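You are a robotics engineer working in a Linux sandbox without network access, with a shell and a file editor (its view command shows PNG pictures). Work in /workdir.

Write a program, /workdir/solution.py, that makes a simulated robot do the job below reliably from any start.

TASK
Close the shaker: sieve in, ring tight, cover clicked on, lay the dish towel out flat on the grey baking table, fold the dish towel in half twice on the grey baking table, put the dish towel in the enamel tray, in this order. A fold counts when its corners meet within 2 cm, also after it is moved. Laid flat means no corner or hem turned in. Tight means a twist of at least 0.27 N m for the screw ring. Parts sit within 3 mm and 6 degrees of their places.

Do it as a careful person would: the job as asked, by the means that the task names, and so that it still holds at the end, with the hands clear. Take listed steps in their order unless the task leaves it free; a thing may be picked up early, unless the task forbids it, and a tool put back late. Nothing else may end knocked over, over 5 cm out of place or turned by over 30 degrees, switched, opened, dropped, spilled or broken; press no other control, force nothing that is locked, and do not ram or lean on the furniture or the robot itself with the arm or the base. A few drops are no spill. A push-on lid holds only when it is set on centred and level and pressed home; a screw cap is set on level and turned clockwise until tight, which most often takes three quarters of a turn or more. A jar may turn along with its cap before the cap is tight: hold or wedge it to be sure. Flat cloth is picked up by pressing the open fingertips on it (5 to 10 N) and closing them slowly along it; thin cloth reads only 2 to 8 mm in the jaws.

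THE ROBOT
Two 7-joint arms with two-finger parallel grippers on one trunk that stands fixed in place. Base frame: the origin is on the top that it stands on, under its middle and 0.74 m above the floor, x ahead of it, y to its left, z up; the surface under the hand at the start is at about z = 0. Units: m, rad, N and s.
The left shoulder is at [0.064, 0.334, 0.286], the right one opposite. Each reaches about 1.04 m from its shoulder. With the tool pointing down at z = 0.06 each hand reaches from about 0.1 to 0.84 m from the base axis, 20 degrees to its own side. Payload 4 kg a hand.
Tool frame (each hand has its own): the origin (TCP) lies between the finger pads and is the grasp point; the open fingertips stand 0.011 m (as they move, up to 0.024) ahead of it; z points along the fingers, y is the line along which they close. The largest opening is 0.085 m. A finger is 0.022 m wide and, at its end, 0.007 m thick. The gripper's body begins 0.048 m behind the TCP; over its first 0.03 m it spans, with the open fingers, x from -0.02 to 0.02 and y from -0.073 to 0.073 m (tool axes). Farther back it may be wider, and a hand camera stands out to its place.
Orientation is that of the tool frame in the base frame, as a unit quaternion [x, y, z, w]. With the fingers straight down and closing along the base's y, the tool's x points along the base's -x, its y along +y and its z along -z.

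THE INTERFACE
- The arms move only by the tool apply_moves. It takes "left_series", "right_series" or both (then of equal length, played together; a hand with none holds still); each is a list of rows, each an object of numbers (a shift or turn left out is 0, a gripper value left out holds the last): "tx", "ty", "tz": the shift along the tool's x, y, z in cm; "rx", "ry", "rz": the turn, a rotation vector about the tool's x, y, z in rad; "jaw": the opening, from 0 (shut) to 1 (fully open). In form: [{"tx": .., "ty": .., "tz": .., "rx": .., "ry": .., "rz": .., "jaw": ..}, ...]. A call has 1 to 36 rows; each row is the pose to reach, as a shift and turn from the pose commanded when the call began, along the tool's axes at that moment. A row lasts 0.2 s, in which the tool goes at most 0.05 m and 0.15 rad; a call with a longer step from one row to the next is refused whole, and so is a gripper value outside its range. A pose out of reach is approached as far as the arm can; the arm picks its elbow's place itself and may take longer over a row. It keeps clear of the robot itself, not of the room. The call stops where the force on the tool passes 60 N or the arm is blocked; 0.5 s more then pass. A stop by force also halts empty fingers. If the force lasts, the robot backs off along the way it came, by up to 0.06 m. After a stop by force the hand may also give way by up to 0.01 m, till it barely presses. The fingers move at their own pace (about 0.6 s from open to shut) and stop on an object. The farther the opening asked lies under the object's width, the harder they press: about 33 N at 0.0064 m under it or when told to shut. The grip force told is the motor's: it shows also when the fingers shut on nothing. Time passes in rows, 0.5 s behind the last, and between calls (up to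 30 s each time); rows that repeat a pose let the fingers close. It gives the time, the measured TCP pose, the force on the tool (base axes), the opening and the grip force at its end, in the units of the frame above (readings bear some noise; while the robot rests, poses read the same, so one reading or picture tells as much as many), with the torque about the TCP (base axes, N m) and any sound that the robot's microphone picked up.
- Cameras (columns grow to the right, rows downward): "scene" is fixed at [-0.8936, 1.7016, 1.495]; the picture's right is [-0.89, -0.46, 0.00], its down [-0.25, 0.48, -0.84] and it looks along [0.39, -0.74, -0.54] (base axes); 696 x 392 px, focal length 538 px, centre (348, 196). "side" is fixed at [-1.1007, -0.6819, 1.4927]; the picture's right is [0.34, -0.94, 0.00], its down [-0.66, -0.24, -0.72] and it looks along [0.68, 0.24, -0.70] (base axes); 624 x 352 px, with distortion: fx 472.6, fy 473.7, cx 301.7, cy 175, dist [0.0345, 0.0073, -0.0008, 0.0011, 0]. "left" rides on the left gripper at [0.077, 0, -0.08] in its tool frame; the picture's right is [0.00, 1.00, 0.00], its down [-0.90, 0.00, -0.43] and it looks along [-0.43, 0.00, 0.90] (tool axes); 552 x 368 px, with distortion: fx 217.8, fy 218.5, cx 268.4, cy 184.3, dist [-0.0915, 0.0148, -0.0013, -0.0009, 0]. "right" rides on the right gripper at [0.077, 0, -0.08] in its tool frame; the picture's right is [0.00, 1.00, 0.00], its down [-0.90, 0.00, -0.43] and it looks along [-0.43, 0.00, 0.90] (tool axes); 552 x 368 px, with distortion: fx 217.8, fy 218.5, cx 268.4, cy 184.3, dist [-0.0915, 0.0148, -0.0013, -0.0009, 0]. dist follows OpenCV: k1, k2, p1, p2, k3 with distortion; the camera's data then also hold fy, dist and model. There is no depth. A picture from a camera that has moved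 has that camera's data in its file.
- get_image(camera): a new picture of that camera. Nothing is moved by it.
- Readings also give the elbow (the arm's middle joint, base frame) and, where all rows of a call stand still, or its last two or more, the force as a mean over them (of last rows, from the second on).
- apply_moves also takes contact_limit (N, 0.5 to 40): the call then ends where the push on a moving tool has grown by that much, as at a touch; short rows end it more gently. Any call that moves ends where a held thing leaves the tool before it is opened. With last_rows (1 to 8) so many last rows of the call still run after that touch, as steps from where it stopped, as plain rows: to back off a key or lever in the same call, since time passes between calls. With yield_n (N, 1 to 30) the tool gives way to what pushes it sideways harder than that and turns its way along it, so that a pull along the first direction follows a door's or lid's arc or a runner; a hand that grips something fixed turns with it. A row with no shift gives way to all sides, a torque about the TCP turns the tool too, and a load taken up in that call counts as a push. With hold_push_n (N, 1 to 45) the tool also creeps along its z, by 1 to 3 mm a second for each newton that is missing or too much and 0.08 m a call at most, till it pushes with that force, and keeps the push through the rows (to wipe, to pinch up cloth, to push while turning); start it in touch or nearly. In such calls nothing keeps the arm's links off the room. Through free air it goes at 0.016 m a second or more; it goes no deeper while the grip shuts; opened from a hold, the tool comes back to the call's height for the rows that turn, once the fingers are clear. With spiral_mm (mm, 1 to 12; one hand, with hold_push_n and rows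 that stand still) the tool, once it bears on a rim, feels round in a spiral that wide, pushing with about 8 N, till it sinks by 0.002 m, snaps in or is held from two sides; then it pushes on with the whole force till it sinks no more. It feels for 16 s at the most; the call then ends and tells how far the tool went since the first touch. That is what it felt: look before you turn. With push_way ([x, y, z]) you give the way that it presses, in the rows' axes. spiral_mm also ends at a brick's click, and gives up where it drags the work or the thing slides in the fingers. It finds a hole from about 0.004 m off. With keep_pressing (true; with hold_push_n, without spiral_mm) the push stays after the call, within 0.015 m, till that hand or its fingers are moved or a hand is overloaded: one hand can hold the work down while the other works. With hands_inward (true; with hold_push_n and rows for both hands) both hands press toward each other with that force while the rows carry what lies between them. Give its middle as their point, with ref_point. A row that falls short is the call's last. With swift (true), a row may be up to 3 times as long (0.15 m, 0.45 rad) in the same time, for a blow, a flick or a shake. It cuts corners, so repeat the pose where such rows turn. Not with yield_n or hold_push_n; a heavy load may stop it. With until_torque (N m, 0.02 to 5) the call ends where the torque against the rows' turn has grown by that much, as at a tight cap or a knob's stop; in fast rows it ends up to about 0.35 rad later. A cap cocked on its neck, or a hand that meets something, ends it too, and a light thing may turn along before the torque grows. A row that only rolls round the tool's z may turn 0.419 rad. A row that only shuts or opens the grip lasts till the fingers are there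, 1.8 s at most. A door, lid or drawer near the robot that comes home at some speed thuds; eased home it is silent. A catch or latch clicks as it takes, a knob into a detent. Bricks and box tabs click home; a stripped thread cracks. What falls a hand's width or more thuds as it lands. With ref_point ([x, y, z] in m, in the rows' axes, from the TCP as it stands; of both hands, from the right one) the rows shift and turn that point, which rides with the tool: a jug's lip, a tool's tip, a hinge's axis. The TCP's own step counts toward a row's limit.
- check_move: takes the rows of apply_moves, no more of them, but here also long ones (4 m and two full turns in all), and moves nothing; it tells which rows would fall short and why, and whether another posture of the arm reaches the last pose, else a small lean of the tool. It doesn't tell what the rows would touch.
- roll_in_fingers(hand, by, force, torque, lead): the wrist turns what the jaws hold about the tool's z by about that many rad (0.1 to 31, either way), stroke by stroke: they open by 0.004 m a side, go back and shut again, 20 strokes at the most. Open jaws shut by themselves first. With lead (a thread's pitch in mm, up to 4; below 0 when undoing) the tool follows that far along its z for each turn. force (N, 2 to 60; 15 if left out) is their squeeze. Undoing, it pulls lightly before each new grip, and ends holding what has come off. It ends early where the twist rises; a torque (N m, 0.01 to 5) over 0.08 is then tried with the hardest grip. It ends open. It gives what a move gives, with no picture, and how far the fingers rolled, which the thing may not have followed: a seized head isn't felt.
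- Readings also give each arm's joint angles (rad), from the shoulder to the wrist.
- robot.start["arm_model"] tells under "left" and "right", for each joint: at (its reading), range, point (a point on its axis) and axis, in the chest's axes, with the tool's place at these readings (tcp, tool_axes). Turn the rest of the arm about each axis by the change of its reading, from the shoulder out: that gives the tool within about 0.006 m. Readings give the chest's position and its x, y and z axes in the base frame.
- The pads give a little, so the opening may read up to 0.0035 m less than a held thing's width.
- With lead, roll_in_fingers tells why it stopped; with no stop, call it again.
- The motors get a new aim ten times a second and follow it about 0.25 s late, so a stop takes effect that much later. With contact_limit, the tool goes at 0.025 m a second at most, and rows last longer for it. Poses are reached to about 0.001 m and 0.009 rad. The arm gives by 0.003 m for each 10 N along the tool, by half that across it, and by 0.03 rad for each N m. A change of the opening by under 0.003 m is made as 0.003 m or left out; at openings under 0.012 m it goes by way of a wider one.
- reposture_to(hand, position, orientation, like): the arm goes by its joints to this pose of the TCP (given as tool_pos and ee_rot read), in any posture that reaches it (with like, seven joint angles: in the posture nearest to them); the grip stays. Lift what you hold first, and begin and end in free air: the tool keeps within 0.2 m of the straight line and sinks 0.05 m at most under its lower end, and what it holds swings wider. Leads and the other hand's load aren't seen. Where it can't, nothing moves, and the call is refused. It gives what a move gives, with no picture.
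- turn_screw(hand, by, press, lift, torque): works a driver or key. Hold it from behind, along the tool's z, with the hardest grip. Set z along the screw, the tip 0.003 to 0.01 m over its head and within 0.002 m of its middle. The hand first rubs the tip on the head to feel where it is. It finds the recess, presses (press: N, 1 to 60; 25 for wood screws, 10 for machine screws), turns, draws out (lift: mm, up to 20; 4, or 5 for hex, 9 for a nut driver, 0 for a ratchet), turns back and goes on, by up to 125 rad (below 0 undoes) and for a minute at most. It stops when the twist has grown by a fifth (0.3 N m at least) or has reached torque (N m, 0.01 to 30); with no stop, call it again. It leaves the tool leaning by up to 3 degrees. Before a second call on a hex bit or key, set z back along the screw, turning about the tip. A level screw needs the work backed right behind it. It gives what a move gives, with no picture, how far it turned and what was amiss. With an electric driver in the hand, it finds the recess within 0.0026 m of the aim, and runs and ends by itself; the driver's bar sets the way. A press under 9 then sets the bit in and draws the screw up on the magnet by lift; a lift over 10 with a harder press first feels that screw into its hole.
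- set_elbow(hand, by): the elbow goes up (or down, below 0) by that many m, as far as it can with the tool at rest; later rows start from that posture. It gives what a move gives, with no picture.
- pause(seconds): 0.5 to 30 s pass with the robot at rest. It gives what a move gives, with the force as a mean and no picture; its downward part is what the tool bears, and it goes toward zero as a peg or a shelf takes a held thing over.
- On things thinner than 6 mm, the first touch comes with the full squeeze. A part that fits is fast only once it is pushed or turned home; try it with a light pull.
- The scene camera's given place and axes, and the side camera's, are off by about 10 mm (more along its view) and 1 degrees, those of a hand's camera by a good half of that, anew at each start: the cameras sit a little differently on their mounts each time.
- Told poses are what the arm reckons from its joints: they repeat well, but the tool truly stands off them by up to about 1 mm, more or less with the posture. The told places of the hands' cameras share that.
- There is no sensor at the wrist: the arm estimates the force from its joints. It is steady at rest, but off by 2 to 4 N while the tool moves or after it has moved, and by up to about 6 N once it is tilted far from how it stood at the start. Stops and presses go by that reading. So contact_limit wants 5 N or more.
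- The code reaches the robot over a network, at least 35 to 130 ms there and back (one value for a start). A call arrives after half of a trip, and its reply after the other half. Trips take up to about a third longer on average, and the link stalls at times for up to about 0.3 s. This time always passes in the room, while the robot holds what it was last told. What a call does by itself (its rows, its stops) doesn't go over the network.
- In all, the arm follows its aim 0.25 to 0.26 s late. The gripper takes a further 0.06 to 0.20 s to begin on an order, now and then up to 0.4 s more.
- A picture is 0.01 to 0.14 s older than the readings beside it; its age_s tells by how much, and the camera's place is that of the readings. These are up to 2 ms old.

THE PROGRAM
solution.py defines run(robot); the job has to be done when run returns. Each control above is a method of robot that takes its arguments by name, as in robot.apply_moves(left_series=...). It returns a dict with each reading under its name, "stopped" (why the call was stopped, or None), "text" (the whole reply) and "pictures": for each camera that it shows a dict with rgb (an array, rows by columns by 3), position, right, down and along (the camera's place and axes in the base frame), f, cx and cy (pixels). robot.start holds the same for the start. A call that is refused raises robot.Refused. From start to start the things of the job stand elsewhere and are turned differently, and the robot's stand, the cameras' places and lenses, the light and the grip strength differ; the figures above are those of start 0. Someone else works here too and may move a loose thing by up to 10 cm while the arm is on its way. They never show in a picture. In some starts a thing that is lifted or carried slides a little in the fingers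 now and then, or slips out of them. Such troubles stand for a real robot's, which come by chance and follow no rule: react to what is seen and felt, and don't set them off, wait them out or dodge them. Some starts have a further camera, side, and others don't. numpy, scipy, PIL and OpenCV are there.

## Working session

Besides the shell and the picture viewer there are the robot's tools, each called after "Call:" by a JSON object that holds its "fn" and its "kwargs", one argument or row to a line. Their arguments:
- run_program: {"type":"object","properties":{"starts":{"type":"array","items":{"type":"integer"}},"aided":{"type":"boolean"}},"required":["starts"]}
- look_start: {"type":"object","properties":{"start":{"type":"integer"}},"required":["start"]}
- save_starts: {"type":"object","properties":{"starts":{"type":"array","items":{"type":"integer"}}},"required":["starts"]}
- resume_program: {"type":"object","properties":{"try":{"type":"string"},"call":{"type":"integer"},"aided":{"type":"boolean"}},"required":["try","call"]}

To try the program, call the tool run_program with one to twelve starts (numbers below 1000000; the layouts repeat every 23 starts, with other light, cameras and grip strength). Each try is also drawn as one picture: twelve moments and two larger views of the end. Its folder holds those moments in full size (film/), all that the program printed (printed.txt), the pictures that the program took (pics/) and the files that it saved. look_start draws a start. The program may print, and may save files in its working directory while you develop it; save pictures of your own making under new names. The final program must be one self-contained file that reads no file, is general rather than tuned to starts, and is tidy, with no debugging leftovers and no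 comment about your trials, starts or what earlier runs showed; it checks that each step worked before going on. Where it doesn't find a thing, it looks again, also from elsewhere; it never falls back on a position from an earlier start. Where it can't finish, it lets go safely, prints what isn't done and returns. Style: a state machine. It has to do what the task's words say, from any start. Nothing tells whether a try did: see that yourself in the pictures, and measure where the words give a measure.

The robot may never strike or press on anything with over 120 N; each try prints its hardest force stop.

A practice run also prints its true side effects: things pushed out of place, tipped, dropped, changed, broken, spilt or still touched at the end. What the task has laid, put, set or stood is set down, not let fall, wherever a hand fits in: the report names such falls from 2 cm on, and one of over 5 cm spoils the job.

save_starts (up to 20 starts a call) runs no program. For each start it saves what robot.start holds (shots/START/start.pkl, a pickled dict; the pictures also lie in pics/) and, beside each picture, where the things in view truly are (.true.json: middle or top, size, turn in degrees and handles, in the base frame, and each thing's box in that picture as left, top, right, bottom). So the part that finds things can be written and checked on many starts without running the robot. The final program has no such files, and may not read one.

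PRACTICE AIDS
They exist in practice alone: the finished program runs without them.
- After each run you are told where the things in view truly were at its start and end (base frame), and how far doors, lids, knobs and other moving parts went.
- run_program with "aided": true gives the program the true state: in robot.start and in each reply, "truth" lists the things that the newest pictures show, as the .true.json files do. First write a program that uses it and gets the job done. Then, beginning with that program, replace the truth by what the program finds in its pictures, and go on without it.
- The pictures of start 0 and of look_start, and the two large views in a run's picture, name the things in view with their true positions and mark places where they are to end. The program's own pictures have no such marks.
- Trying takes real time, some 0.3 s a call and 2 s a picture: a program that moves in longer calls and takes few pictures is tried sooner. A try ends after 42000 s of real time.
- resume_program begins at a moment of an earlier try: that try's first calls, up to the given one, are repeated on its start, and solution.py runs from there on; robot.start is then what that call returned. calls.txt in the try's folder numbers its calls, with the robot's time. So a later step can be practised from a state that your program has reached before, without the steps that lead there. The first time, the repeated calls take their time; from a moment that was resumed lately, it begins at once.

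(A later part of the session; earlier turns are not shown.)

```bash
cd /workdir; sed -n 300,345p src/f_towel.py; cat dev/hooks.py; cat dev/stack.py; ls runs | tail -30
```

```text
        tips = dict(zip(HANDS, sorted(ends, key=lambda end: -end.place[1])))
        way = np.sign(np.cross(centre - tips['right'].place, tips['left'].place - tips['right'].place)[2])
        turns = {h: wrapped(heading(vec(-way, -SIDE[h])) - heading(tips[h].out)) for h in HANDS}
        say('spread', way, turns)  # DEV
        self.pinch_tips(tips, turns)
        self.check_layers(dict.fromkeys(HANDS, THINNEST), 0.005)
        yaws = {h: yaw_of(self.arms.axes(h)) + turns[h] for h in HANDS}
        self.lay_out({h: down(yaws[h] + wrapped(-way * SIDE[h] * PI / 4 - yaws[h], PI)) for h in HANDS}, way, 0.26, 0.32)

    def lay_out(self, upright, way, widest, depth):
        """Let the towel hang between the hands, `depth` long, and lay it down along x, this way."""
        arms, start = self.arms, self.NEAR if way > 0 else self.FAR
        half = min(widest, norm((arms.place('left') - arms.place('right'))[:2]) / 2 - 0.01)

        def both(run, z, aside=0.0, width=0):
            x = start + way * run
            lean = leaning(-X, np.interp(x, (0.3, 0.6, 0.7), (-0.15, 0.2 + 0.4 * z, 0.35 + 1.1 * z)))
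            return {h: holding(vec(x, SIDE[h] * (half + aside), z), lean @ leaning(Y * SIDE[h], 0.5) @ upright[h], width)
                    for h in HANDS}

        arms.go({h: to(off_wall(at_height(arms.place(h), 0.1))) for h in HANDS}, both(0.2, 0.28), both(0.08, 0.37), both(0, 0.37), soft=3)
        self.check_hold(*HANDS)
        arms.go(both(0, 0.37, widest - half), step=0.003, contact_limit=6)
        half = (self.tip('left') - self.tip('right'))[1] / 2 - 0.003
        snap(self.eyes, 'taut', ['left'])  # DEV
        run = depth + 0.04
        arms.go(both(0, depth + 0.015), *[both(*step) for step in trailing(depth, run)], soft=3)
        self.check_hold(*HANDS)
        self.last_held = [self.tip(h) for h in HANDS]
        snap(self.eyes, 'laid')  # DEV
        arms.go({**both(run, 0.016, 0, 0.03), 'rows': 2})
        arms.leave(both(run, 0.07, 0.02, None))

    def in_place(self, corners):
        """Whether the towel lies such that both hands can work on it."""
        return (unit(corners[1] - corners[0])[1] > 0.97 and abs(corners[:, 1].mean()) < 0.06
                and self.NEAR < corners[:, 0].min() and corners[:, 0].max() < self.FAR - 0.007)

    def square_up(self, corners):
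        """Take the skew out of the weave: press on the ends of the shorter diagonal and draw them apart."""
        arms, (left, right) = self.arms, corners[[1, 3] if skew(corners) > 0 else [2, 0]]
        key = corner_keys({'left': (left, unit(left - right)), 'right': (right, unit(right - left))})
        pulls = np.clip(np.arange(-3, 8) / 5, 0, 1) * (0.0032 + 0.36 * abs(skew(corners)))
        self.approach(key(0.05, 0.05, width=0))
        arms.leave(key(0.05, 0.003))
        arms.call('apply_moves', hold_push_n=14, **{h + '_series': arms.series(h, [key(0.05 - pull, 0.003)[h] for pull in pulls]) for h in HANDS})
def keep(arms, camera, picture, cam=None, tag=''):
    name='p%03d%s'%(arms.calls,camera[0])
    d=dict(picture); d['last']={k:v for k,v in arms.reading.items() if k not in('pictures','arm_model')}; d['truth']=arms.truth; d['cam']=camera
    if cam: d['mount']=cam.mount.copy(); d['grey']=cam.grey
    pickle.dump(d,open(name+'.pkl','wb'))
    cv2.imwrite(name+tag+'.png',picture['rgb'][:,:,::-1])
    if not tag: say(arms.calls,'pic',name)
def thing(arms,name):
    if not isinstance(name,str): name={'can':'shaker can','sieve':'sieve top','ring':'screw ring','cover':'dust cover'}[name.name]
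    t=next((t for t in arms.truth or [] if t['name']==name),None)
    return t and {k:v for k,v in t.items() if k in('centre','tilt','own_corners','lies_open','yaw')}
    
def corners(arms):
    return np.array(thing(arms,'dish towel')['own_corners'])
def gaps(arms,tag):
    t=thing(arms,'dish towel')
    if not t: return say('GAPS',tag,'unseen')
    c=np.array(t['own_corners']); D=lambda i,j:int(1000*norm(c[i]-c[j]))
    say('GAPS',tag,' '.join('(%d %d %d)'%tuple(np.round(p*1000)) for p in c),'01:%d 32:%d 03:%d 12:%d 02:%d 13:%d'%(D(0,1),D(3,2),D(0,3),D(1,2),D(0,2),D(1,3)),t.get('lies_open'))
def snap(eyes,tag,hands=HANDS):
    for h in hands:
        p=eyes.arms.call('get_image',camera=h)['pictures'][h]; keep(eyes.arms,h,p,eyes.cameras.get(h),tag)
    gaps(eyes.arms,tag)
def lowest(arms):
    t=thing(arms,'dish towel')
    if not t: return 'unseen'
    c=np.array(t['own_corners']); return 'true', int(c[:,2].argmin()), c[c[:,2].argmin()].tolist()
def draw(arms,o):
    p=o.plan; im=cv2.applyColorMap(np.clip((p.dye+0.2)*200,0,255).astype(np.uint8),cv2.COLORMAP_TURBO)
    for q,tr in zip(((o.points-p.origin)*1000).astype(int),o.true): im[q[0],q[1]]=255*tr
    t=thing(arms,'dish towel')
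    for i,c in enumerate(t['own_corners'] if t else []):
        q=((np.array(c)-p.origin)*1000).astype(int); cv2.circle(im,(int(q[1]),int(q[0])),2,(255,0,255),-1)
    for tip in o.tips():
        q=((tip.place-p.origin)*1000).astype(int); r=(q+tip.out*30).astype(int); cv2.line(im,(int(q[1]),int(q[0])),(int(r[1]),int(r[0])),(255,255,255) if tip.angle<1.9 else (0,0,0),2)
    cv2.imwrite('p%03dmap.png'%arms.calls,im[::-1,::-1]); gaps(arms,'survey')
def start_no(): return int(os.getcwd().split('start')[-1]) if 'start' in os.getcwd() else 0
def setup(robot):
    job=Job(robot); arms,eyes,sh=job.arms,job.eyes,job.shaker; f='/workdir/dev/state_%d.pkl'%start_no()
    if not os.path.exists(f):
        sh.prepare()
        pickle.dump(({h:(c.mount,c.grey) for h,c in eyes.cameras.items()},sh.can,[RING.solid(*sh.loose[RING])] if RING in sh.loose else []),open(f,'wb'))
    cams,can,red=pickle.load(open(f,'rb'))
    job.spreading,job.folding=[k(arms,eyes,Board(vec(0.135,0.16,0,0.1,0.125)),red) for k in (Spreading,Folding)]
    for h in HANDS: eyes.cameras[h].mount,eyes.cameras[h].grey=cams[h]
    return job
def peek(eyes,hand='left'):
    eyes.arms.call('get_image',camera=hand); return corners(eyes.arms)
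def mm(v): return np.round(np.array(v)*1000).astype(int).tolist()
def restore(robot,run):
    import glob
    job=Job(robot); arms,eyes=job.arms,job.eyes
    for h in HANDS:
        d=pickle.load(open(sorted(glob.glob('/workdir/runs/%s/p*%s.pkl'%(run,h[0])))[-1],'rb'))
        eyes.cameras[h].mount,eyes.cameras[h].grey=d['mount'],d['grey']
    job.spreading,job.folding=[k(arms,eyes,Board(vec(0.135,0.16,0,0.1,0.125)),[RING.solid(vec(0.196,0.125,0.087),Z)]) for k in (Spreading,Folding)]
    return job
def nearest_corner(arms,corner,out):
    t=thing(arms,'dish towel')
    if not t: return None
    c=np.array(t['own_corners']); i=int(norm(c-corner).argmin()); return 'c%d'%i, 'd', mm((corner-c[i])@out), 'z', mm(c[i,2])
"per second fold: the four corners (T Ti Bi B) in the packet's frame at each stage, and the largest gap"
import sys,re,numpy as np
def cs(l): return np.array([[int(v) for v in p.split()] for p in re.findall(r'\(([-\d ]+)\)',l)])
for d in sys.argv[1:]:
    L=open(d+'/log.txt').read().split('\n'); order=None; on=False; state=''
    for i,l in enumerate(L):
        if l.startswith('GAPS') and '(' in l: c=cs(l); tag=l.split()[1]
        if l.startswith('STATE'): state=l[6:l.index(' call')]
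        if l.startswith('STATE first fold'): order=[np.argmax(c@w) for w in((1,-1,0),(1,1,0),(-1,1,0),(-1,-1,0))]; flat=c[order,2]
        if l.startswith('CENTRED'):
            if order is None:
                f=np.argsort(-c[:,0]); T=max(f[:2],key=lambda k:c[k,2]-c[k,1]*.01); T=int(open(d+'/top').read()) if __import__('os').path.exists(d+'/top') else T
                Ti=[k for k in f[:2] if k!=T][0]; order=[T,Ti,(T+2)%4,(Ti+2)%4]; flat=None
            h=c[order]; on=True; print(d[5:],'order',''.join(map(str,order)),'flat z',flat,'half: lower short y',h[1,1]-h[0,1],h[2,1]-h[3,1],'lower-upper x',h[1,0]-h[0,0],h[2,0]-h[3,0],l[l.index(']]')+3:])
        if state in('inspect','untangle','take out'): on=False
        if on and l.startswith('GAPS') and '(' in l and (tag in('landed','pressed','taut') or tag=='survey'):
            q=c[order].astype(float); u=np.array([0.995,0.1,0])
            if state=='inspect tray':
                r=[x for x in L[i:i+4] if x.startswith('RECT')]
                if r:
                    r=np.array(eval(r[0][5:r[0].index(' sides')]),float); u=np.r_[r[1]-r[0]+r[2]-r[3],0]; u/=np.linalg.norm(u); u*=np.sign(u[:2]@(q.mean(0)[:2]-r.mean(0)))
            v=np.cross([0,0,1],u); x,y=q@u,q@v; D=np.linalg.norm(q[:,None]-q,axis=-1)
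            print('   %-8s x'%(tag if tag!='survey' else state[8:]),np.round(x-x.max()).astype(int),'y',np.round(y-y.max()).astype(int),'z',c[order,2],'gap %.0f (2D %.0f)'%(D.max(),np.linalg.norm(q[:,None,:2]-q[:,:2],axis=-1).max()))
        if on and l.startswith(('STAGGER','FAILED')): print('      ',l[:60] if l[0]=='F' else ' '.join(l.split()[:3]))
115_start309
116_start309
117_start205
118_start400
118_start401
118_start402
118_start403
118_start404
118_start405
118_start406
118_start407
118_start408
118_start409
118_start410
118_start411
119_start200
119_start201
119_start202
119_start203
119_start204
119_start205
119_start206
119_start207
119_start208
119_start209
119_start210
119_start211
120_start205
121_start205
122_start205
```

```bash
cd /workdir; cat src/e_sight.py
```

```text
# ---------------------------------------------------------------- seeing the towel and the tray

LONG, SHORT = 0.49, 0.337       # the towel's sides
CHECK = 0.035                   # from one of its stripes to the next
Tip = collections.namedtuple('Tip', 'place out angle')
Corner = collections.namedtuple('Corner', 'tip height blunt lack')


def disc(radius):
    return cv2.getStructuringElement(cv2.MORPH_ELLIPSE, (2 * radius + 1,) * 2)


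def skew(corners):
    """How far a four-sided shape leans: the shift of its second end, toward the robot, against the first."""
    sides = np.roll(corners, -1, axis=0) - corners
    return (sides[0] - sides[2]) @ unit(sides[1] - sides[3]) / 2


def dye(view):
    """How much of the towel's red each pixel shows; wood and enamel, which are yellow too, show none."""
    return view.redness - np.maximum(view.yellowness, 0) * 0.8


class Plan:
    """Views joined into a map of a level plane, with a pixel to the millimetre (rows along x, columns along y)."""

    def __init__(self, views, centre, reach, solids=(), height=0.002):
        self.origin = vec(centre[0] - reach[0], centre[1] - reach[1], height)
        cells = np.moveaxis(np.mgrid[:int(2000 * reach[0]), :int(2000 * reach[1])], 0, -1)
        points = self.world(cells)
        self.dye, self.level, self.yellow, best = (np.zeros(cells.shape[:2], np.float32) for _ in range(4))
        for view in views:
            coarse = view.project(self.world(np.moveaxis(np.mgrid[1.5:len(cells):4, 1.5:cells.shape[1]:4], 0, -1)))
            pixels = cv2.resize(coarse.astype(np.float32), None, fx=4, fy=4)[:len(cells), :cells.shape[1]]
            pixels = np.pad(pixels, [(0, n - m) for n, m in zip(cells.shape, pixels.shape)], 'edge')
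            sharpness = (sample(view.clear(solids, 4), pixels) > 0.99) * (view.place[2] - height) / norm(points - view.place) ** 3
            better = sharpness > best
            for target, image in ((self.dye, dye(view)), (self.level, view.level), (self.yellow, view.yellowness)):
                target[better] = sample(image, pixels)[better]
            best = np.maximum(best, sharpness)
        self.seen = best > 0

    def world(self, cells):
        return self.origin + np.concatenate([cells * 0.001, np.zeros(np.shape(cells)[:-1] + (1,))], axis=-1)

    def at(self, image, points):
        return sample(image.astype(np.float32), (points - self.origin)[..., 1::-1] * 1000)

    def grain(self, points, way):
        """How well the checks round these points run along and across a direction, from -1 to 1."""
        smooth = cv2.GaussianBlur(self.dye, (0, 0), 1.5)
        slope = (cv2.Sobel(smooth, -1, 0, 1) + 1j * cv2.Sobel(smooth, -1, 1, 0)) * np.exp(-1j * heading(way))
        power = np.abs(slope) ** 2 * cv2.erode(self.seen.astype(np.uint8), disc(5))
        fit, misfit = (self.at(cv2.blur(power * wave(4 * np.angle(slope)), (36, 36)), points) for wave in (np.cos, np.sin))
        return fit / (np.hypot(fit, misfit) + 1e-3)

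    def section(self, place, across, inside):
        """Across a strip of the towel that begins at a place: the offsets of its middle and of the nearest pale stripe."""
        offsets, depths = np.arange(-0.2, 0.2, 0.0005), np.arange(0.008, 0.05, 0.001)
        points = place + offsets[:, None, None] * across + depths[:, None] * inside
        seen = self.at(self.seen, points)
        profile = (self.at(self.dye, points) * seen).sum(axis=1) / np.maximum(seen.sum(axis=1), 1)
        dyed, bell = offsets[profile > 0.12], np.cos(np.clip(offsets / CHECK, -1, 1) * PI / 2) ** 2
        if not len(dyed) or abs(np.ptp(dyed) - SHORT) > 0.03:
            raise Failed("the towel's width is not in view")
        say('WIDTH', mm(dyed[[0, -1]]))  # DEV
        return (dyed[0] + dyed[-1]) / 2, np.angle(-(profile * bell) @ np.exp(2j * PI * offsets / CHECK)) * CHECK / (2 * PI)

    def towel(self):
        """The cells that the towel covers: its checks, with the pale stripes between them closed."""
        dyed = self.dye > np.maximum(0.1, 0.45 * cv2.dilate(self.dye, disc(3)))
        dyed = cv2.morphologyEx(dyed.astype(np.uint8), cv2.MORPH_OPEN, np.ones((3, 3)))
        dyed &= cv2.dilate((self.dye > 0.45).astype(np.uint8), disc(16))
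        patches = blobs(cv2.morphologyEx(dyed, cv2.MORPH_CLOSE, disc(9)), 6000)
        if not patches:
            raise Failed('the towel is not in view')
        return patches[0]


class Outline:
    """The edge of the towel on a plan, as points in order round it."""

    def __init__(self, plan):
        self.plan, self.mask = plan, plan.towel()
        cells = max(cv2.findContours(self.mask.astype(np.uint8), cv2.RETR_EXTERNAL, cv2.CHAIN_APPROX_NONE)[0], key=len)
        self.area, cells = cv2.contourArea(cells) * 1e-6, cells[:, 0, ::-1]
        self.points = plan.world(cells) * [1, 1, 0]
        self.true = cv2.erode(plan.seen.astype(np.uint8), disc(4), borderValue=0)[tuple(cells.T)] > 0
        self.centre = plan.world(np.argwhere(self.mask).mean(axis=0)) * [1, 1, 0]

    def line(self, start, end):
        """The straight piece of edge near a stretch: a point on it, and its direction."""
        along = unit(end - start)
        offsets = self.points[self.true] - start
        near = (0 < offsets @ along) & (offsets @ along < norm(end - start)) & (np.abs(offsets @ np.cross(Z, along)) < 0.02)
        if near.sum() < 25:
            raise Failed("the towel's edge is not in view")
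        dx, dy, x, y = cv2.fitLine((offsets[near, :2] * 1000).astype(np.float32), cv2.DIST_L1, 0, 0.01, 0.01).ravel()
        return start + vec(x, y, 0) / 1000, vec(dx, dy, 0) * np.sign(vec(dx, dy, 0) @ along)

    def corner(self, tip, first, second, stretch):
        """Where the edges that leave a tip in about these directions meet, as judged from a stretch of them."""
        for _ in range(2):
            (p, first), (q, second) = (self.line(tip + way * stretch[0], tip + way * stretch[1]) for way in (first, second))
            if abs(first @ second) > 0.9:
                raise Failed('the towel has no corner there')
            tip = p + first * np.linalg.solve(np.c_[first[:2], -second[:2]], (q - p)[:2])[0]
        return tip

    def tips(self):
        """Where the outline comes to a point: the place, the way it points and its angle."""
        ring, found = gaussian_filter1d(self.points, 3, axis=0, mode='wrap'), []
        back, ahead = (unit(np.roll(ring, shift, axis=0) - ring) for shift in (26, -26))
        angles, out = np.arccos(np.clip((back * ahead).sum(axis=1), -1, 1)), -unit(back + ahead)
        convex = self.plan.at(self.mask, ring - out * 0.01) > self.plan.at(self.mask, ring + out * 0.01)
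        angles[~convex | ~minimum_filter1d(self.true, 21, mode='wrap')] = PI
        for i in np.flatnonzero((angles == minimum_filter1d(angles, 51, mode='wrap')) & (angles < 2.5)):
            found.append(Tip(self.points[i], out[i], angles[i]))
        return found

    def long_hem(self, usable, shunned):
        """The two tips that are likeliest to be the ends of an uncovered long hem; None if there are none.

        Tips near the shunned places are second choice.
        """
        found = []
        for first, second in itertools.combinations(filter(usable, self.tips()), 2):
            way, length = second.place - first.place, norm(second.place - first.place)
            if LONG - 0.075 < length < LONG + 0.025:
                line, inside = first.place + np.linspace(0.08, 0.92, 16)[:, None] * way, unit(np.cross(Z, way))
                inside *= np.sign(inside @ (self.centre - first.place))
                straight = self.plan.grain(line + inside * 0.028, way).mean()
                bare = 1 - self.plan.at(self.mask, line - inside * 0.02).mean()
                blunt = sum(max(0, tip.angle - 1.75) for tip in (first, second))
                score = straight + 0.5 * bare - blunt - 6 * abs(length - LONG)
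                dislike = 0.3 * sum(norm(tip.place - place) < 0.08 for tip in (first, second) for place in shunned)
                say('hem', first.place, second.place, 'len %.3f straight %.2f bare %.2f blunt %.2f -> %.2f - %.1f' % (length, straight, bare, blunt, score, dislike))  # DEV
                if score > 0.25:
                    found.append((score - dislike, [first, second]))
        return max(found, key=lambda hem: hem[0])[1] if found else None

    def corners(self, stretch):
        """The corners of a four-sided towel, anticlockwise, beginning with a long side that runs toward +y or +x."""
        centre, size, angle = cv2.minAreaRect((self.points[:, :2] * 1000).astype(np.float32))
        along = turned(Z * (math.radians(angle) + PI / 2 * (size[1] > size[0])))[:, 0]
        along *= np.sign(along @ (0.5, 1, 0))
        across = np.cross(Z, along)
        return np.array([self.corner((vec(*centre, 0) + along * a * max(size) / 2 + across * b * min(size) / 2) / 1000,
                                     -along * a, -across * b, stretch) for a, b in ((-1, -1), (1, -1), (1, 1), (-1, 1))])

    def bluntness(self, corners):
        return np.array([norm(self.points - corner).min() for corner in corners])

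    def rectangle(self, long, short, slack, stretch=(0.022, 0.11)):
        """The corners, if the towel is a straight-sided rectangle of this size within the slack; else None."""
        try:
            corners = self.corners(stretch)
        except Failed:
            return None
        sides = np.roll(corners, -1, axis=0) - corners
        points = self.points[self.true & (norm(self.points[:, None] - corners).min(axis=1) > 0.05)]
        bulge = np.abs(np.einsum('psk,sk->ps', points[:, None] - corners, unit(np.cross(Z, sides)))).min(axis=1).max()
        say('RECT', mm(corners[:, :2]), 'sides', mm(norm(sides)), 'bulge', mm(bulge), 'skew', mm(skew(corners)), 'blunt', mm(self.bluntness(corners)))  # DEV
        return corners if max(*np.abs(norm(sides) - (long, short) * 2), bulge, abs(skew(corners)) / 2) < slack else None

    def stripe_phase(self, start, end):
        """Where the stripes lie against the edge between two corners, as a complex number."""
        along, depths, phase = unit(end - start), np.arange(-0.02, 0.1, 0.0005), 0
        edge = start + np.arange(0.04, norm(end - start) - 0.04, 0.001)[:, None] * along
        dyed = self.plan.at(self.plan.dye, edge[:, None] + depths[:, None] * np.cross(Z, along))
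        for first in range(0, len(edge) - 70, 35):
            profile = dyed[first:first + 70].mean(axis=0)
            depth = depths - depths[np.argmax(profile > 0.2 * profile[depths > 0.03].mean())]
            phase += (profile * (np.abs(depth - 0.006 - CHECK) < CHECK)) @ np.exp(2j * PI * depth / CHECK)
        return phase

    def pale_hems(self, corners):
        """Whether the flat towel ends in a pale stripe along its first and along its last side; opposite hems differ."""
        phases = np.array([self.stripe_phase(*side) for side in zip(corners, np.roll(corners, -1, axis=0))])
        return (phases[[0, 3]] * phases[[2, 1]].conj()).imag > 0

    def middle(self, start, end):
        """The point of the edge halfway between two corners."""
        halfway = (start + end) / 2
        point, along = self.line(halfway - unit(end - start) * 0.07, halfway + unit(end - start) * 0.07)
        return point + along * ((halfway - point) @ along)


def cloth_near(view, corner, out, solids):
    """The cloth that a close view shows round a corner: how far each point lies ahead of it along `out`, and aside."""
    ahead, aside = np.mgrid[-0.06:0.03:0.0005, -0.06:0.06:0.0005]
    pixels = view.project(corner + Z * 0.001 + ahead[..., None] * out + aside[..., None] * np.cross(Z, out))
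    seen = sample(view.clear(solids), pixels) > 0.99
    near = cv2.dilate((sample(dye(view), pixels) > 0.4).astype(np.uint8), disc(24)) > 0
    warmth = sample(view.redness + view.yellowness, pixels)
    if (seen & ~near).any():
        warmth -= np.median(warmth[seen & ~near])
    cloth = (warmth > np.maximum(0.1, 0.4 * cv2.dilate(warmth, disc(3)))) & near & seen
    cloth = cv2.morphologyEx(cloth.astype(np.uint8), cv2.MORPH_OPEN, disc(2))
    for patch in blobs(cv2.morphologyEx(cloth, cv2.MORPH_CLOSE, disc(10))):
        return ahead[patch], aside[patch]
    raise Failed("the towel's corner is not in view")


def nose(ahead, aside):
    """How far the cloth reaches out at a corner, and how much it lacks there of filling a right angle."""
    reach = ahead.max()
    end = ahead > reach - 0.016
    return reach, ((ahead + aside)[end].max() + (ahead - aside)[end].max()) / 2 - reach


def outer_corners(view, corner, out, solids):
    """The corners of a stack that stick out farthest toward either side."""
    ahead, aside = cloth_near(view, corner, out, solids)
    picks = [np.argmax(ahead + slant * aside - (ahead < ahead.max() - 0.03)) for slant in (-0.42, 0.42)]
    return [corner + ahead[i] * out + aside[i] * np.cross(Z, out) for i in picks]


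def top_corner(view, corner, ways, pale):
    """The corner of a stack's top layer, by its checks. The ways lead inward from its long hem and from its short one."""
    depths, bands = np.arange(0.002, 0.002 + 2 * CHECK, 0.0005), np.arange(0.006, 0.054, 0.001)
    dyed = dye(view)
    for _ in range(3):
        shifts = []
        for way, other, stripe in zip(ways, ways[::-1], np.where(pale, 0.003, (0.024, 0.03))):
            checks = sample(dyed, view.project(corner + depths[:, None, None] * way + bands[:, None] * other))
            phases = -(np.hanning(len(depths)) * np.exp(2j * PI * (depths - stripe) / CHECK)) @ checks
            near, far = phases.reshape(2, -1).sum(axis=1)
            shifts.append((np.angle(near) + 0.75 * np.angle(near * far.conj())) * CHECK / (2 * PI))
        corner = corner + shifts @ ways
    return corner


class Tray:
    """The enamel tray, found as a rectangle of its size that is creamier than the table."""

    HALF, RIM = vec(0.155, 0.125), 0.028

    def __init__(self, views):
        plan, cell = Plan(views, (0.2, -0.62), (0.264, 0.3), height=self.RIM), 3
        cream = np.clip((cv2.blur(plan.yellow, (5, 5)) - np.percentile(plan.yellow[plan.seen], 40)) / 0.025 - 1, -1, 1)
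        votes = (cream * (plan.seen & ~cv2.dilate((plan.dye > 0.15).astype(np.uint8), disc(12)).astype(bool)))[::cell, ::cell]
        grid, fits = np.moveaxis(np.mgrid[-80:81, -80:81], 0, -1) * cell * 0.001, []
        for yaw in np.radians(np.arange(-90, 90, 2)):
            beyond = (np.abs(grid @ turned(Z * yaw)[:2, :2]) - self.HALF).max(axis=-1)
            band = (np.clip(-beyond / 0.002, -1, 1) * (np.abs(beyond) < 0.03)).astype(np.float32)
            score = cv2.filter2D(votes, -1, band, borderType=cv2.BORDER_CONSTANT) / np.abs(band).sum()
            fits.append((score.max(), yaw, np.array(np.unravel_index(score.argmax(), score.shape))))
        score, yaw, place = max(fits, key=lambda fit: fit[0])
        self.centre, self.axes = plan.world(place * cell) * [1, 1, 0], turned(Z * yaw)
        say('TRAY', self.centre, round(math.degrees(yaw)), float(score))  # DEV
        if score < 0.45:
            raise Failed('the tray is not in view')

    def beyond(self, points):
        """How far points lie outside the rim (below 0: inside)."""
        return (np.abs((points - self.centre) @ self.axes)[..., :2] - self.HALF).max(axis=-1)


def red_patch(view, solids=()):
    """Where the towel lies as one view shows it, as points of the table; None if it does not show."""
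    red = cv2.morphologyEx(((dye(view) > 0.45) * view.clear(solids)).astype(np.uint8), cv2.MORPH_OPEN, np.ones((2, 2)))
    for patch in blobs(cv2.morphologyEx(red, cv2.MORPH_CLOSE, disc(6)), 300)[:2]:
        points = view.on_plane(pixels_of(patch), 0.02) * [1, 1, 0]
        x, y, _ = np.median(points, axis=0)
        if -0.07 < x < WALL_X and WALL_Y < y < 0.47:
            return points
    return None
```

```bash
cd /workdir; cat src/a_base.py
```

```text
"""Close a shaker, then lay out, fold and put away a dish towel, with two arms and their hand cameras."""
import collections
import contextlib
import itertools
import math
import os, pickle, time  # DEV

import cv2
import numpy as np
from scipy.interpolate import CubicHermiteSpline
from scipy.ndimage import gaussian_filter1d, minimum_filter1d
from scipy.optimize import least_squares
from scipy.spatial.transform import Rotation as Rot

PI = math.pi
X, Y, Z = np.eye(3)
HANDS = ('left', 'right')
SIDE = {'left': 1, 'right': -1}
OTHER = {'left': 'right', 'right': 'left'}
SHOULDER = {h: np.array([0.06, 0.33 * SIDE[h], 0.286]) for h in HANDS}
OPEN = 0.085                    # widest opening of the jaws
LOOK_DOWN = 0.44                # pitch of a hand whose camera looks straight down
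WALL_X, WALL_Y = 0.73, -0.925
CUPBOARD_X, CUPBOARD_Z = 0.405, 0.745
_log = []  # DEV
def say(*a):  # DEV
    if not _log: _log.append(open('log.txt', 'a', buffering=1))  # DEV
    print(*[np.round(x * 1.0, 4).tolist() if isinstance(x, (np.ndarray, float)) else x for x in a], file=_log[0])  # DEV


class Failed(Exception):
    """A step did not work out; the state machine decides what follows."""


class Parted(Failed):
    """A move ended because something that the fingers touched has left them."""


# ---------------------------------------------------------------- geometry

def vec(*values):
    return np.array(values, float)


def norm(v):
    return np.linalg.norm(v, axis=-1)


def unit(v):
    return np.asarray(v, float) / np.maximum(norm(v), 1e-12)[..., None]


def turned(rotvec):
    return Rot.from_rotvec(rotvec).as_matrix()


def at_height(p, z):
    return vec(p[0], p[1], z)


def heading(v):
    return math.atan2(v[1], v[0])


def wrapped(angle, period=2 * PI):
    return (angle + period / 2) % period - period / 2


def down(yaw, pitch=0.0):
    """Fingers down. At yaw pi the camera is on the +x side; pitch leans the fingers toward the camera."""
    return turned(Z * yaw) @ np.diag([-1.0, 1.0, -1.0]) @ turned(Y * pitch)


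def inward(hand, pitch, swing=0.0):
    """Fingers leaning toward the other arm with the camera beneath; swing points them toward +x."""
    return down(PI + SIDE[hand] * (PI / 2 + swing), -pitch)


def tip_ahead(width):
    """How far the fingertips stand ahead of the TCP at an opening."""
    return 0.011 + 0.013 * (1 - (width / OPEN) ** 2)


def to(position=None, axes=None, width=None):
    """One hand's part of a key pose; what is left out stays as it is."""
    return None if position is None else np.array(position, float), axes, width


def hand_spheres(position, axes, width):
    """Centres and radii of spheres that stand for the fingers, the gripper, its camera and the wrist."""
    tip, half = tip_ahead(width), width / 2
    finger = [(half + 0.0035, tip - 0.003, 0.003), (half + 0.005, tip - 0.016, 0.005),
              (half + 0.009, tip - 0.034, 0.008), (0.6 * half + 0.036, -0.06, 0.013)]
    balls = [(x * max(0.004, 0.011 - r), y * s, z, r) for y, z, r in finger for x in (-1, 1) for s in (-1, 1)]
    balls += [(0, 0, -0.075, 0.03), (0, 0, -0.11, 0.042), (0, 0, -0.2, 0.05), (0, 0, -0.31, 0.055),
              (0.077, 0, -0.085, 0.025), (0.06, 0, -0.17, 0.04)]
    balls = np.array(balls)
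    return position + balls[:, :3] @ axes.T, balls[:, 3]


def room_clearance(position, axes):
    """Distance of a hand's body from the table, the walls and the cupboard."""
    centres, radii = hand_spheres(position, axes, 0.04)
    x, y, z = centres[-10:].T
    cupboard = np.hypot(np.maximum(CUPBOARD_X - x, 0), np.maximum(CUPBOARD_Z - z, 0))
    return (np.min([cupboard, WALL_X - x, y - WALL_Y, z], axis=0) - radii[-10:]).min()


# ---------------------------------------------------------------- motion

class Chain:
    """Kinematics of one arm, used to choose plain elbow-up postures."""

    def __init__(self, start, hand):
        model, chest = start['arm_model'][hand], np.array(start['chest position'])
        self.at, self.range = np.array(model['at']), np.array(model['range'])
        self.points, self.axes = np.array(model['point']) + chest, unit(model['axis'])
        self.tcp = np.array(model['tcp']) + chest
        self.tool = Rot.from_matrix(np.array(model['tool_axes']).T).as_matrix()

    def forward(self, joints):
        axes, shift = np.eye(3), np.zeros(3)
        for point, step in zip(self.points, turned(self.axes * (joints - self.at)[:, None])):
            shift, axes = shift + axes @ (point - step @ point), axes @ step
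        return axes @ self.tcp + shift, axes @ self.tool

    def posture(self, position, axes):
        def misfit(joints):
            p, r = self.forward(joints)
            return np.r_[(p - position) * 10, Rot.from_matrix(r.T @ axes).as_rotvec() * 3,
                         joints * [0, 0.002, 0.02, 0, 0.004, 0, 0.002]]

        low, high = self.range[:, 0] + 0.05, self.range[:, 1] - 0.05
        low[5] = 0.05
        base = heading(position - self.points[0]) * self.axes[0][2]
        seeds = [np.clip([base, 0.5, 0, 1.6, 0, 1.0, roll], low + 0.01, high - 0.01) for roll in (0, 2, -2)]
        return min((least_squares(misfit, q, bounds=(low, high)) for q in seeds), key=lambda fit: fit.cost).x


class Arms:
    """Moves both hands through key poses given in the base frame, and keeps the newest readings."""

    def __init__(self, robot):
        self.robot, self.reading = robot, robot.start
        self.snapped = False    # whether the microphone has picked up a snap
        self.calls, self.truth = 0, robot.start.get('truth')  # DEV
        if 'arm_model' not in robot.start: robot.start['arm_model'] = pickle.load(open('/workdir/shots/0/start.pkl', 'rb'))['arm_model']; robot.start.setdefault('chest position', [0, 0, 0.2858])  # DEV
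        self.chain = {h: Chain(robot.start, h) for h in HANDS}

    def place(self, hand):
        return np.array(self.reading[hand + '_tool_pos'])

    def axes(self, hand):
        return Rot.from_quat(self.reading[hand + '_ee_rot']).as_matrix()

    def width(self, hand):
        return self.reading[hand + '_gripper_width']

    def force(self, hand):
        return np.array(self.reading[hand + '_force'])

    def call(self, control, **arguments):
        t0 = time.time(); self.calls += 1  # DEV
        try:
            reply = getattr(self.robot, control)(**arguments)
        except self.robot.Refused as refusal:
            say(self.calls, control, 'REFUSED', refusal)  # DEV
            raise Failed(f'{control} was refused: {refusal}') from None
        self.snapped |= any(line.startswith('heard:') and ('snap' in line or 'click' in line) for line in reply['text'].split('\n'))
        if 'left_tool_pos' in reply:
            self.reading = reply
            say(self.calls, control[:5], 't=%.1f(%d)' % (reply['time'], time.time() - t0), *['%s %s F%s w%.4f g%d' % (h[0], np.round(self.place(h), 4).tolist(), reply[h + '_force'], self.width(h), reply[h + '_gripper_force']) for h in HANDS if h + '_series' in arguments or arguments.get('hand') == h])  # DEV
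            [say('    |', l[:200]) for l in reply['text'].split('\n') if not l.startswith(('time:', 'left_', 'right_', 'chest', 'left joints', 'right joints', 'stops so'))]  # DEV
        if control == 'check_move' and 'short' in reply['text']: say(self.calls, 'check', reply['text'][:150])  # DEV
        if reply.get('truth'): self.truth = reply['truth']  # DEV
        return reply

    def series(self, hand, poses):
        """Rows for apply_moves that lead through these poses."""
        origin, frame = self.place(hand), self.axes(hand)
        rows = []
        for position, axes, width in poses:
            change = np.r_[frame.T @ (position - origin) * 100, Rot.from_matrix(frame.T @ axes).as_rotvec()]
            rows.append(dict(zip(('tx', 'ty', 'tz', 'rx', 'ry', 'rz'), change.tolist())))
            if width is not None:
                rows[-1]['jaw'] = float(np.clip(width / OPEN, 0, 1))
        return rows

    def path(self, keys, step, soft):
        """One pose per row and hand. Corners are rounded over `soft` rows, else the ends are eased."""
        hands = [h for h in HANDS if any(h in key for key in keys)]
        now = {h: (self.place(h), self.axes(h)) for h in hands}
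        poses = {h: [] for h in hands}
        for index, key in enumerate(keys):
            legs, count = {}, key.get('rows', 1)
            for h in hands:
                (p, r), (q, s, width) = now[h], key.get(h, to())
                now[h] = q, s = p if q is None else q, r if s is None else s
                legs[h] = p, r, q - p, Rot.from_matrix(r.T @ s).as_rotvec(), width
                count = max(count, math.ceil(max(norm(q - p) / step, norm(legs[h][3]) / 0.135)))
            shares = [1.0] * count
            if not soft and count >= 3 and index == len(keys) - 1:
                shares[-1:] = [0.7, 0.3]
            if not soft and count >= 3 and index == 0:
                shares[:1] = [0.3, 0.7]
            for u in np.cumsum(shares) / sum(shares):
                for h, (p, r, shift, turn, width) in legs.items():
                    poses[h].append((p + shift * u, r @ turned(turn * u), width))
        for h in hands if soft else ():
            padded = [(self.place(h), self.axes(h), None)] * (soft - 1) + poses[h] + poses[h][-1:] * (soft - 1)
            windows = [padded[i:i + soft] for i in range(len(padded) - soft + 1)]
            poses[h] = [(np.mean([p for p, _, _ in w], axis=0),
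                         Rot.from_matrix([r for _, r, _ in w]).mean().as_matrix(), w[0][2]) for w in windows]
        return poses

    def go(self, *keys, step=0.046, soft=0, **options):
        """Move through key poses, each a dict of hand: to(...), with 'rows' for its least duration."""
        poses = self.path(keys, step, soft)
        for h, rows in poses.items():
            least = min(0.008, room_clearance(self.place(h), self.axes(h)) - 0.002)
            if min(room_clearance(p, r) for p, r, _ in rows) < least:
                raise Failed(f'the {h} hand would come too near the furniture')
        count = len(next(iter(poses.values())))
        size = math.ceil(count / math.ceil(count / 36))
        for first in range(0, count, size):
            rows = {h + '_series': self.series(h, poses[h][first:first + size]) for h in poses}
            reply = self.call('apply_moves', **rows, **options)
            if 'out of reach' in reply['text']:
                raise Failed('a pose was out of reach')
            if reply['stopped'] and 'as was asked' not in reply['text']:
                raise (Parted if 'left the tool' in reply['text'] else Failed)(reply['stopped'])
            if reply['stopped']:
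                break
        return reply

    def move(self, hand, *keys, **options):
        return self.go(*[{hand: key} for key in keys], **options)

    def grip(self, hand, width, rows=2):
        return self.go({hand: to(width=width), 'rows': rows})

    def leave(self, *keys, **options):
        """Move with fingers that are not meant to keep what they touch."""
        for _ in range(3):
            with contextlib.suppress(Parted):
                return self.go(*keys, **options)
        return self.go(*keys, **options)

    def settle(self, hand, position, axes):
        """Take out what is left of the arm's following error."""
        if norm((self.place(hand) - position)[:2]) > 0.0005:
            self.go({hand: to(position, axes), 'rows': 2})

    def feel(self, hand, shift, limit=6):
        """Move slowly until the hand or its load touches something; tells whether it did."""
        return bool(self.move(hand, to(self.place(hand) + shift), step=0.004, contact_limit=limit)['stopped'])

    def reaches(self, hand, *keys):
        poses = self.path([{hand: key} for key in keys], 1.0, 0)[hand]
        if min(room_clearance(p, r) for p, r, _ in poses) < 0.008:
            return False
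        poses = poses[::-1][::math.ceil(len(poses) / 12)][::-1] if len(poses) > 36 else poses
        return 'fall short' not in self.call('check_move', **{hand + '_series': self.series(hand, poses)})['text']

    def reposture(self, hand, position, axes):
        position = np.array(position, float)
        self.call('reposture_to', hand=hand, position=position.tolist(),
                  orientation=Rot.from_matrix(axes).as_quat().tolist(),
                  like=self.chain[hand].posture(position, axes).tolist())

    def travel(self, hand, position, axes, width=None):
        """Go through free air: straight if the arm can, else by its joints."""
        if self.reaches(hand, to(position, axes, width)):
            self.move(hand, to(position, axes, width))
        else:
            self.reposture(hand, position, axes)
            if width is not None:
                self.grip(hand, width)
```

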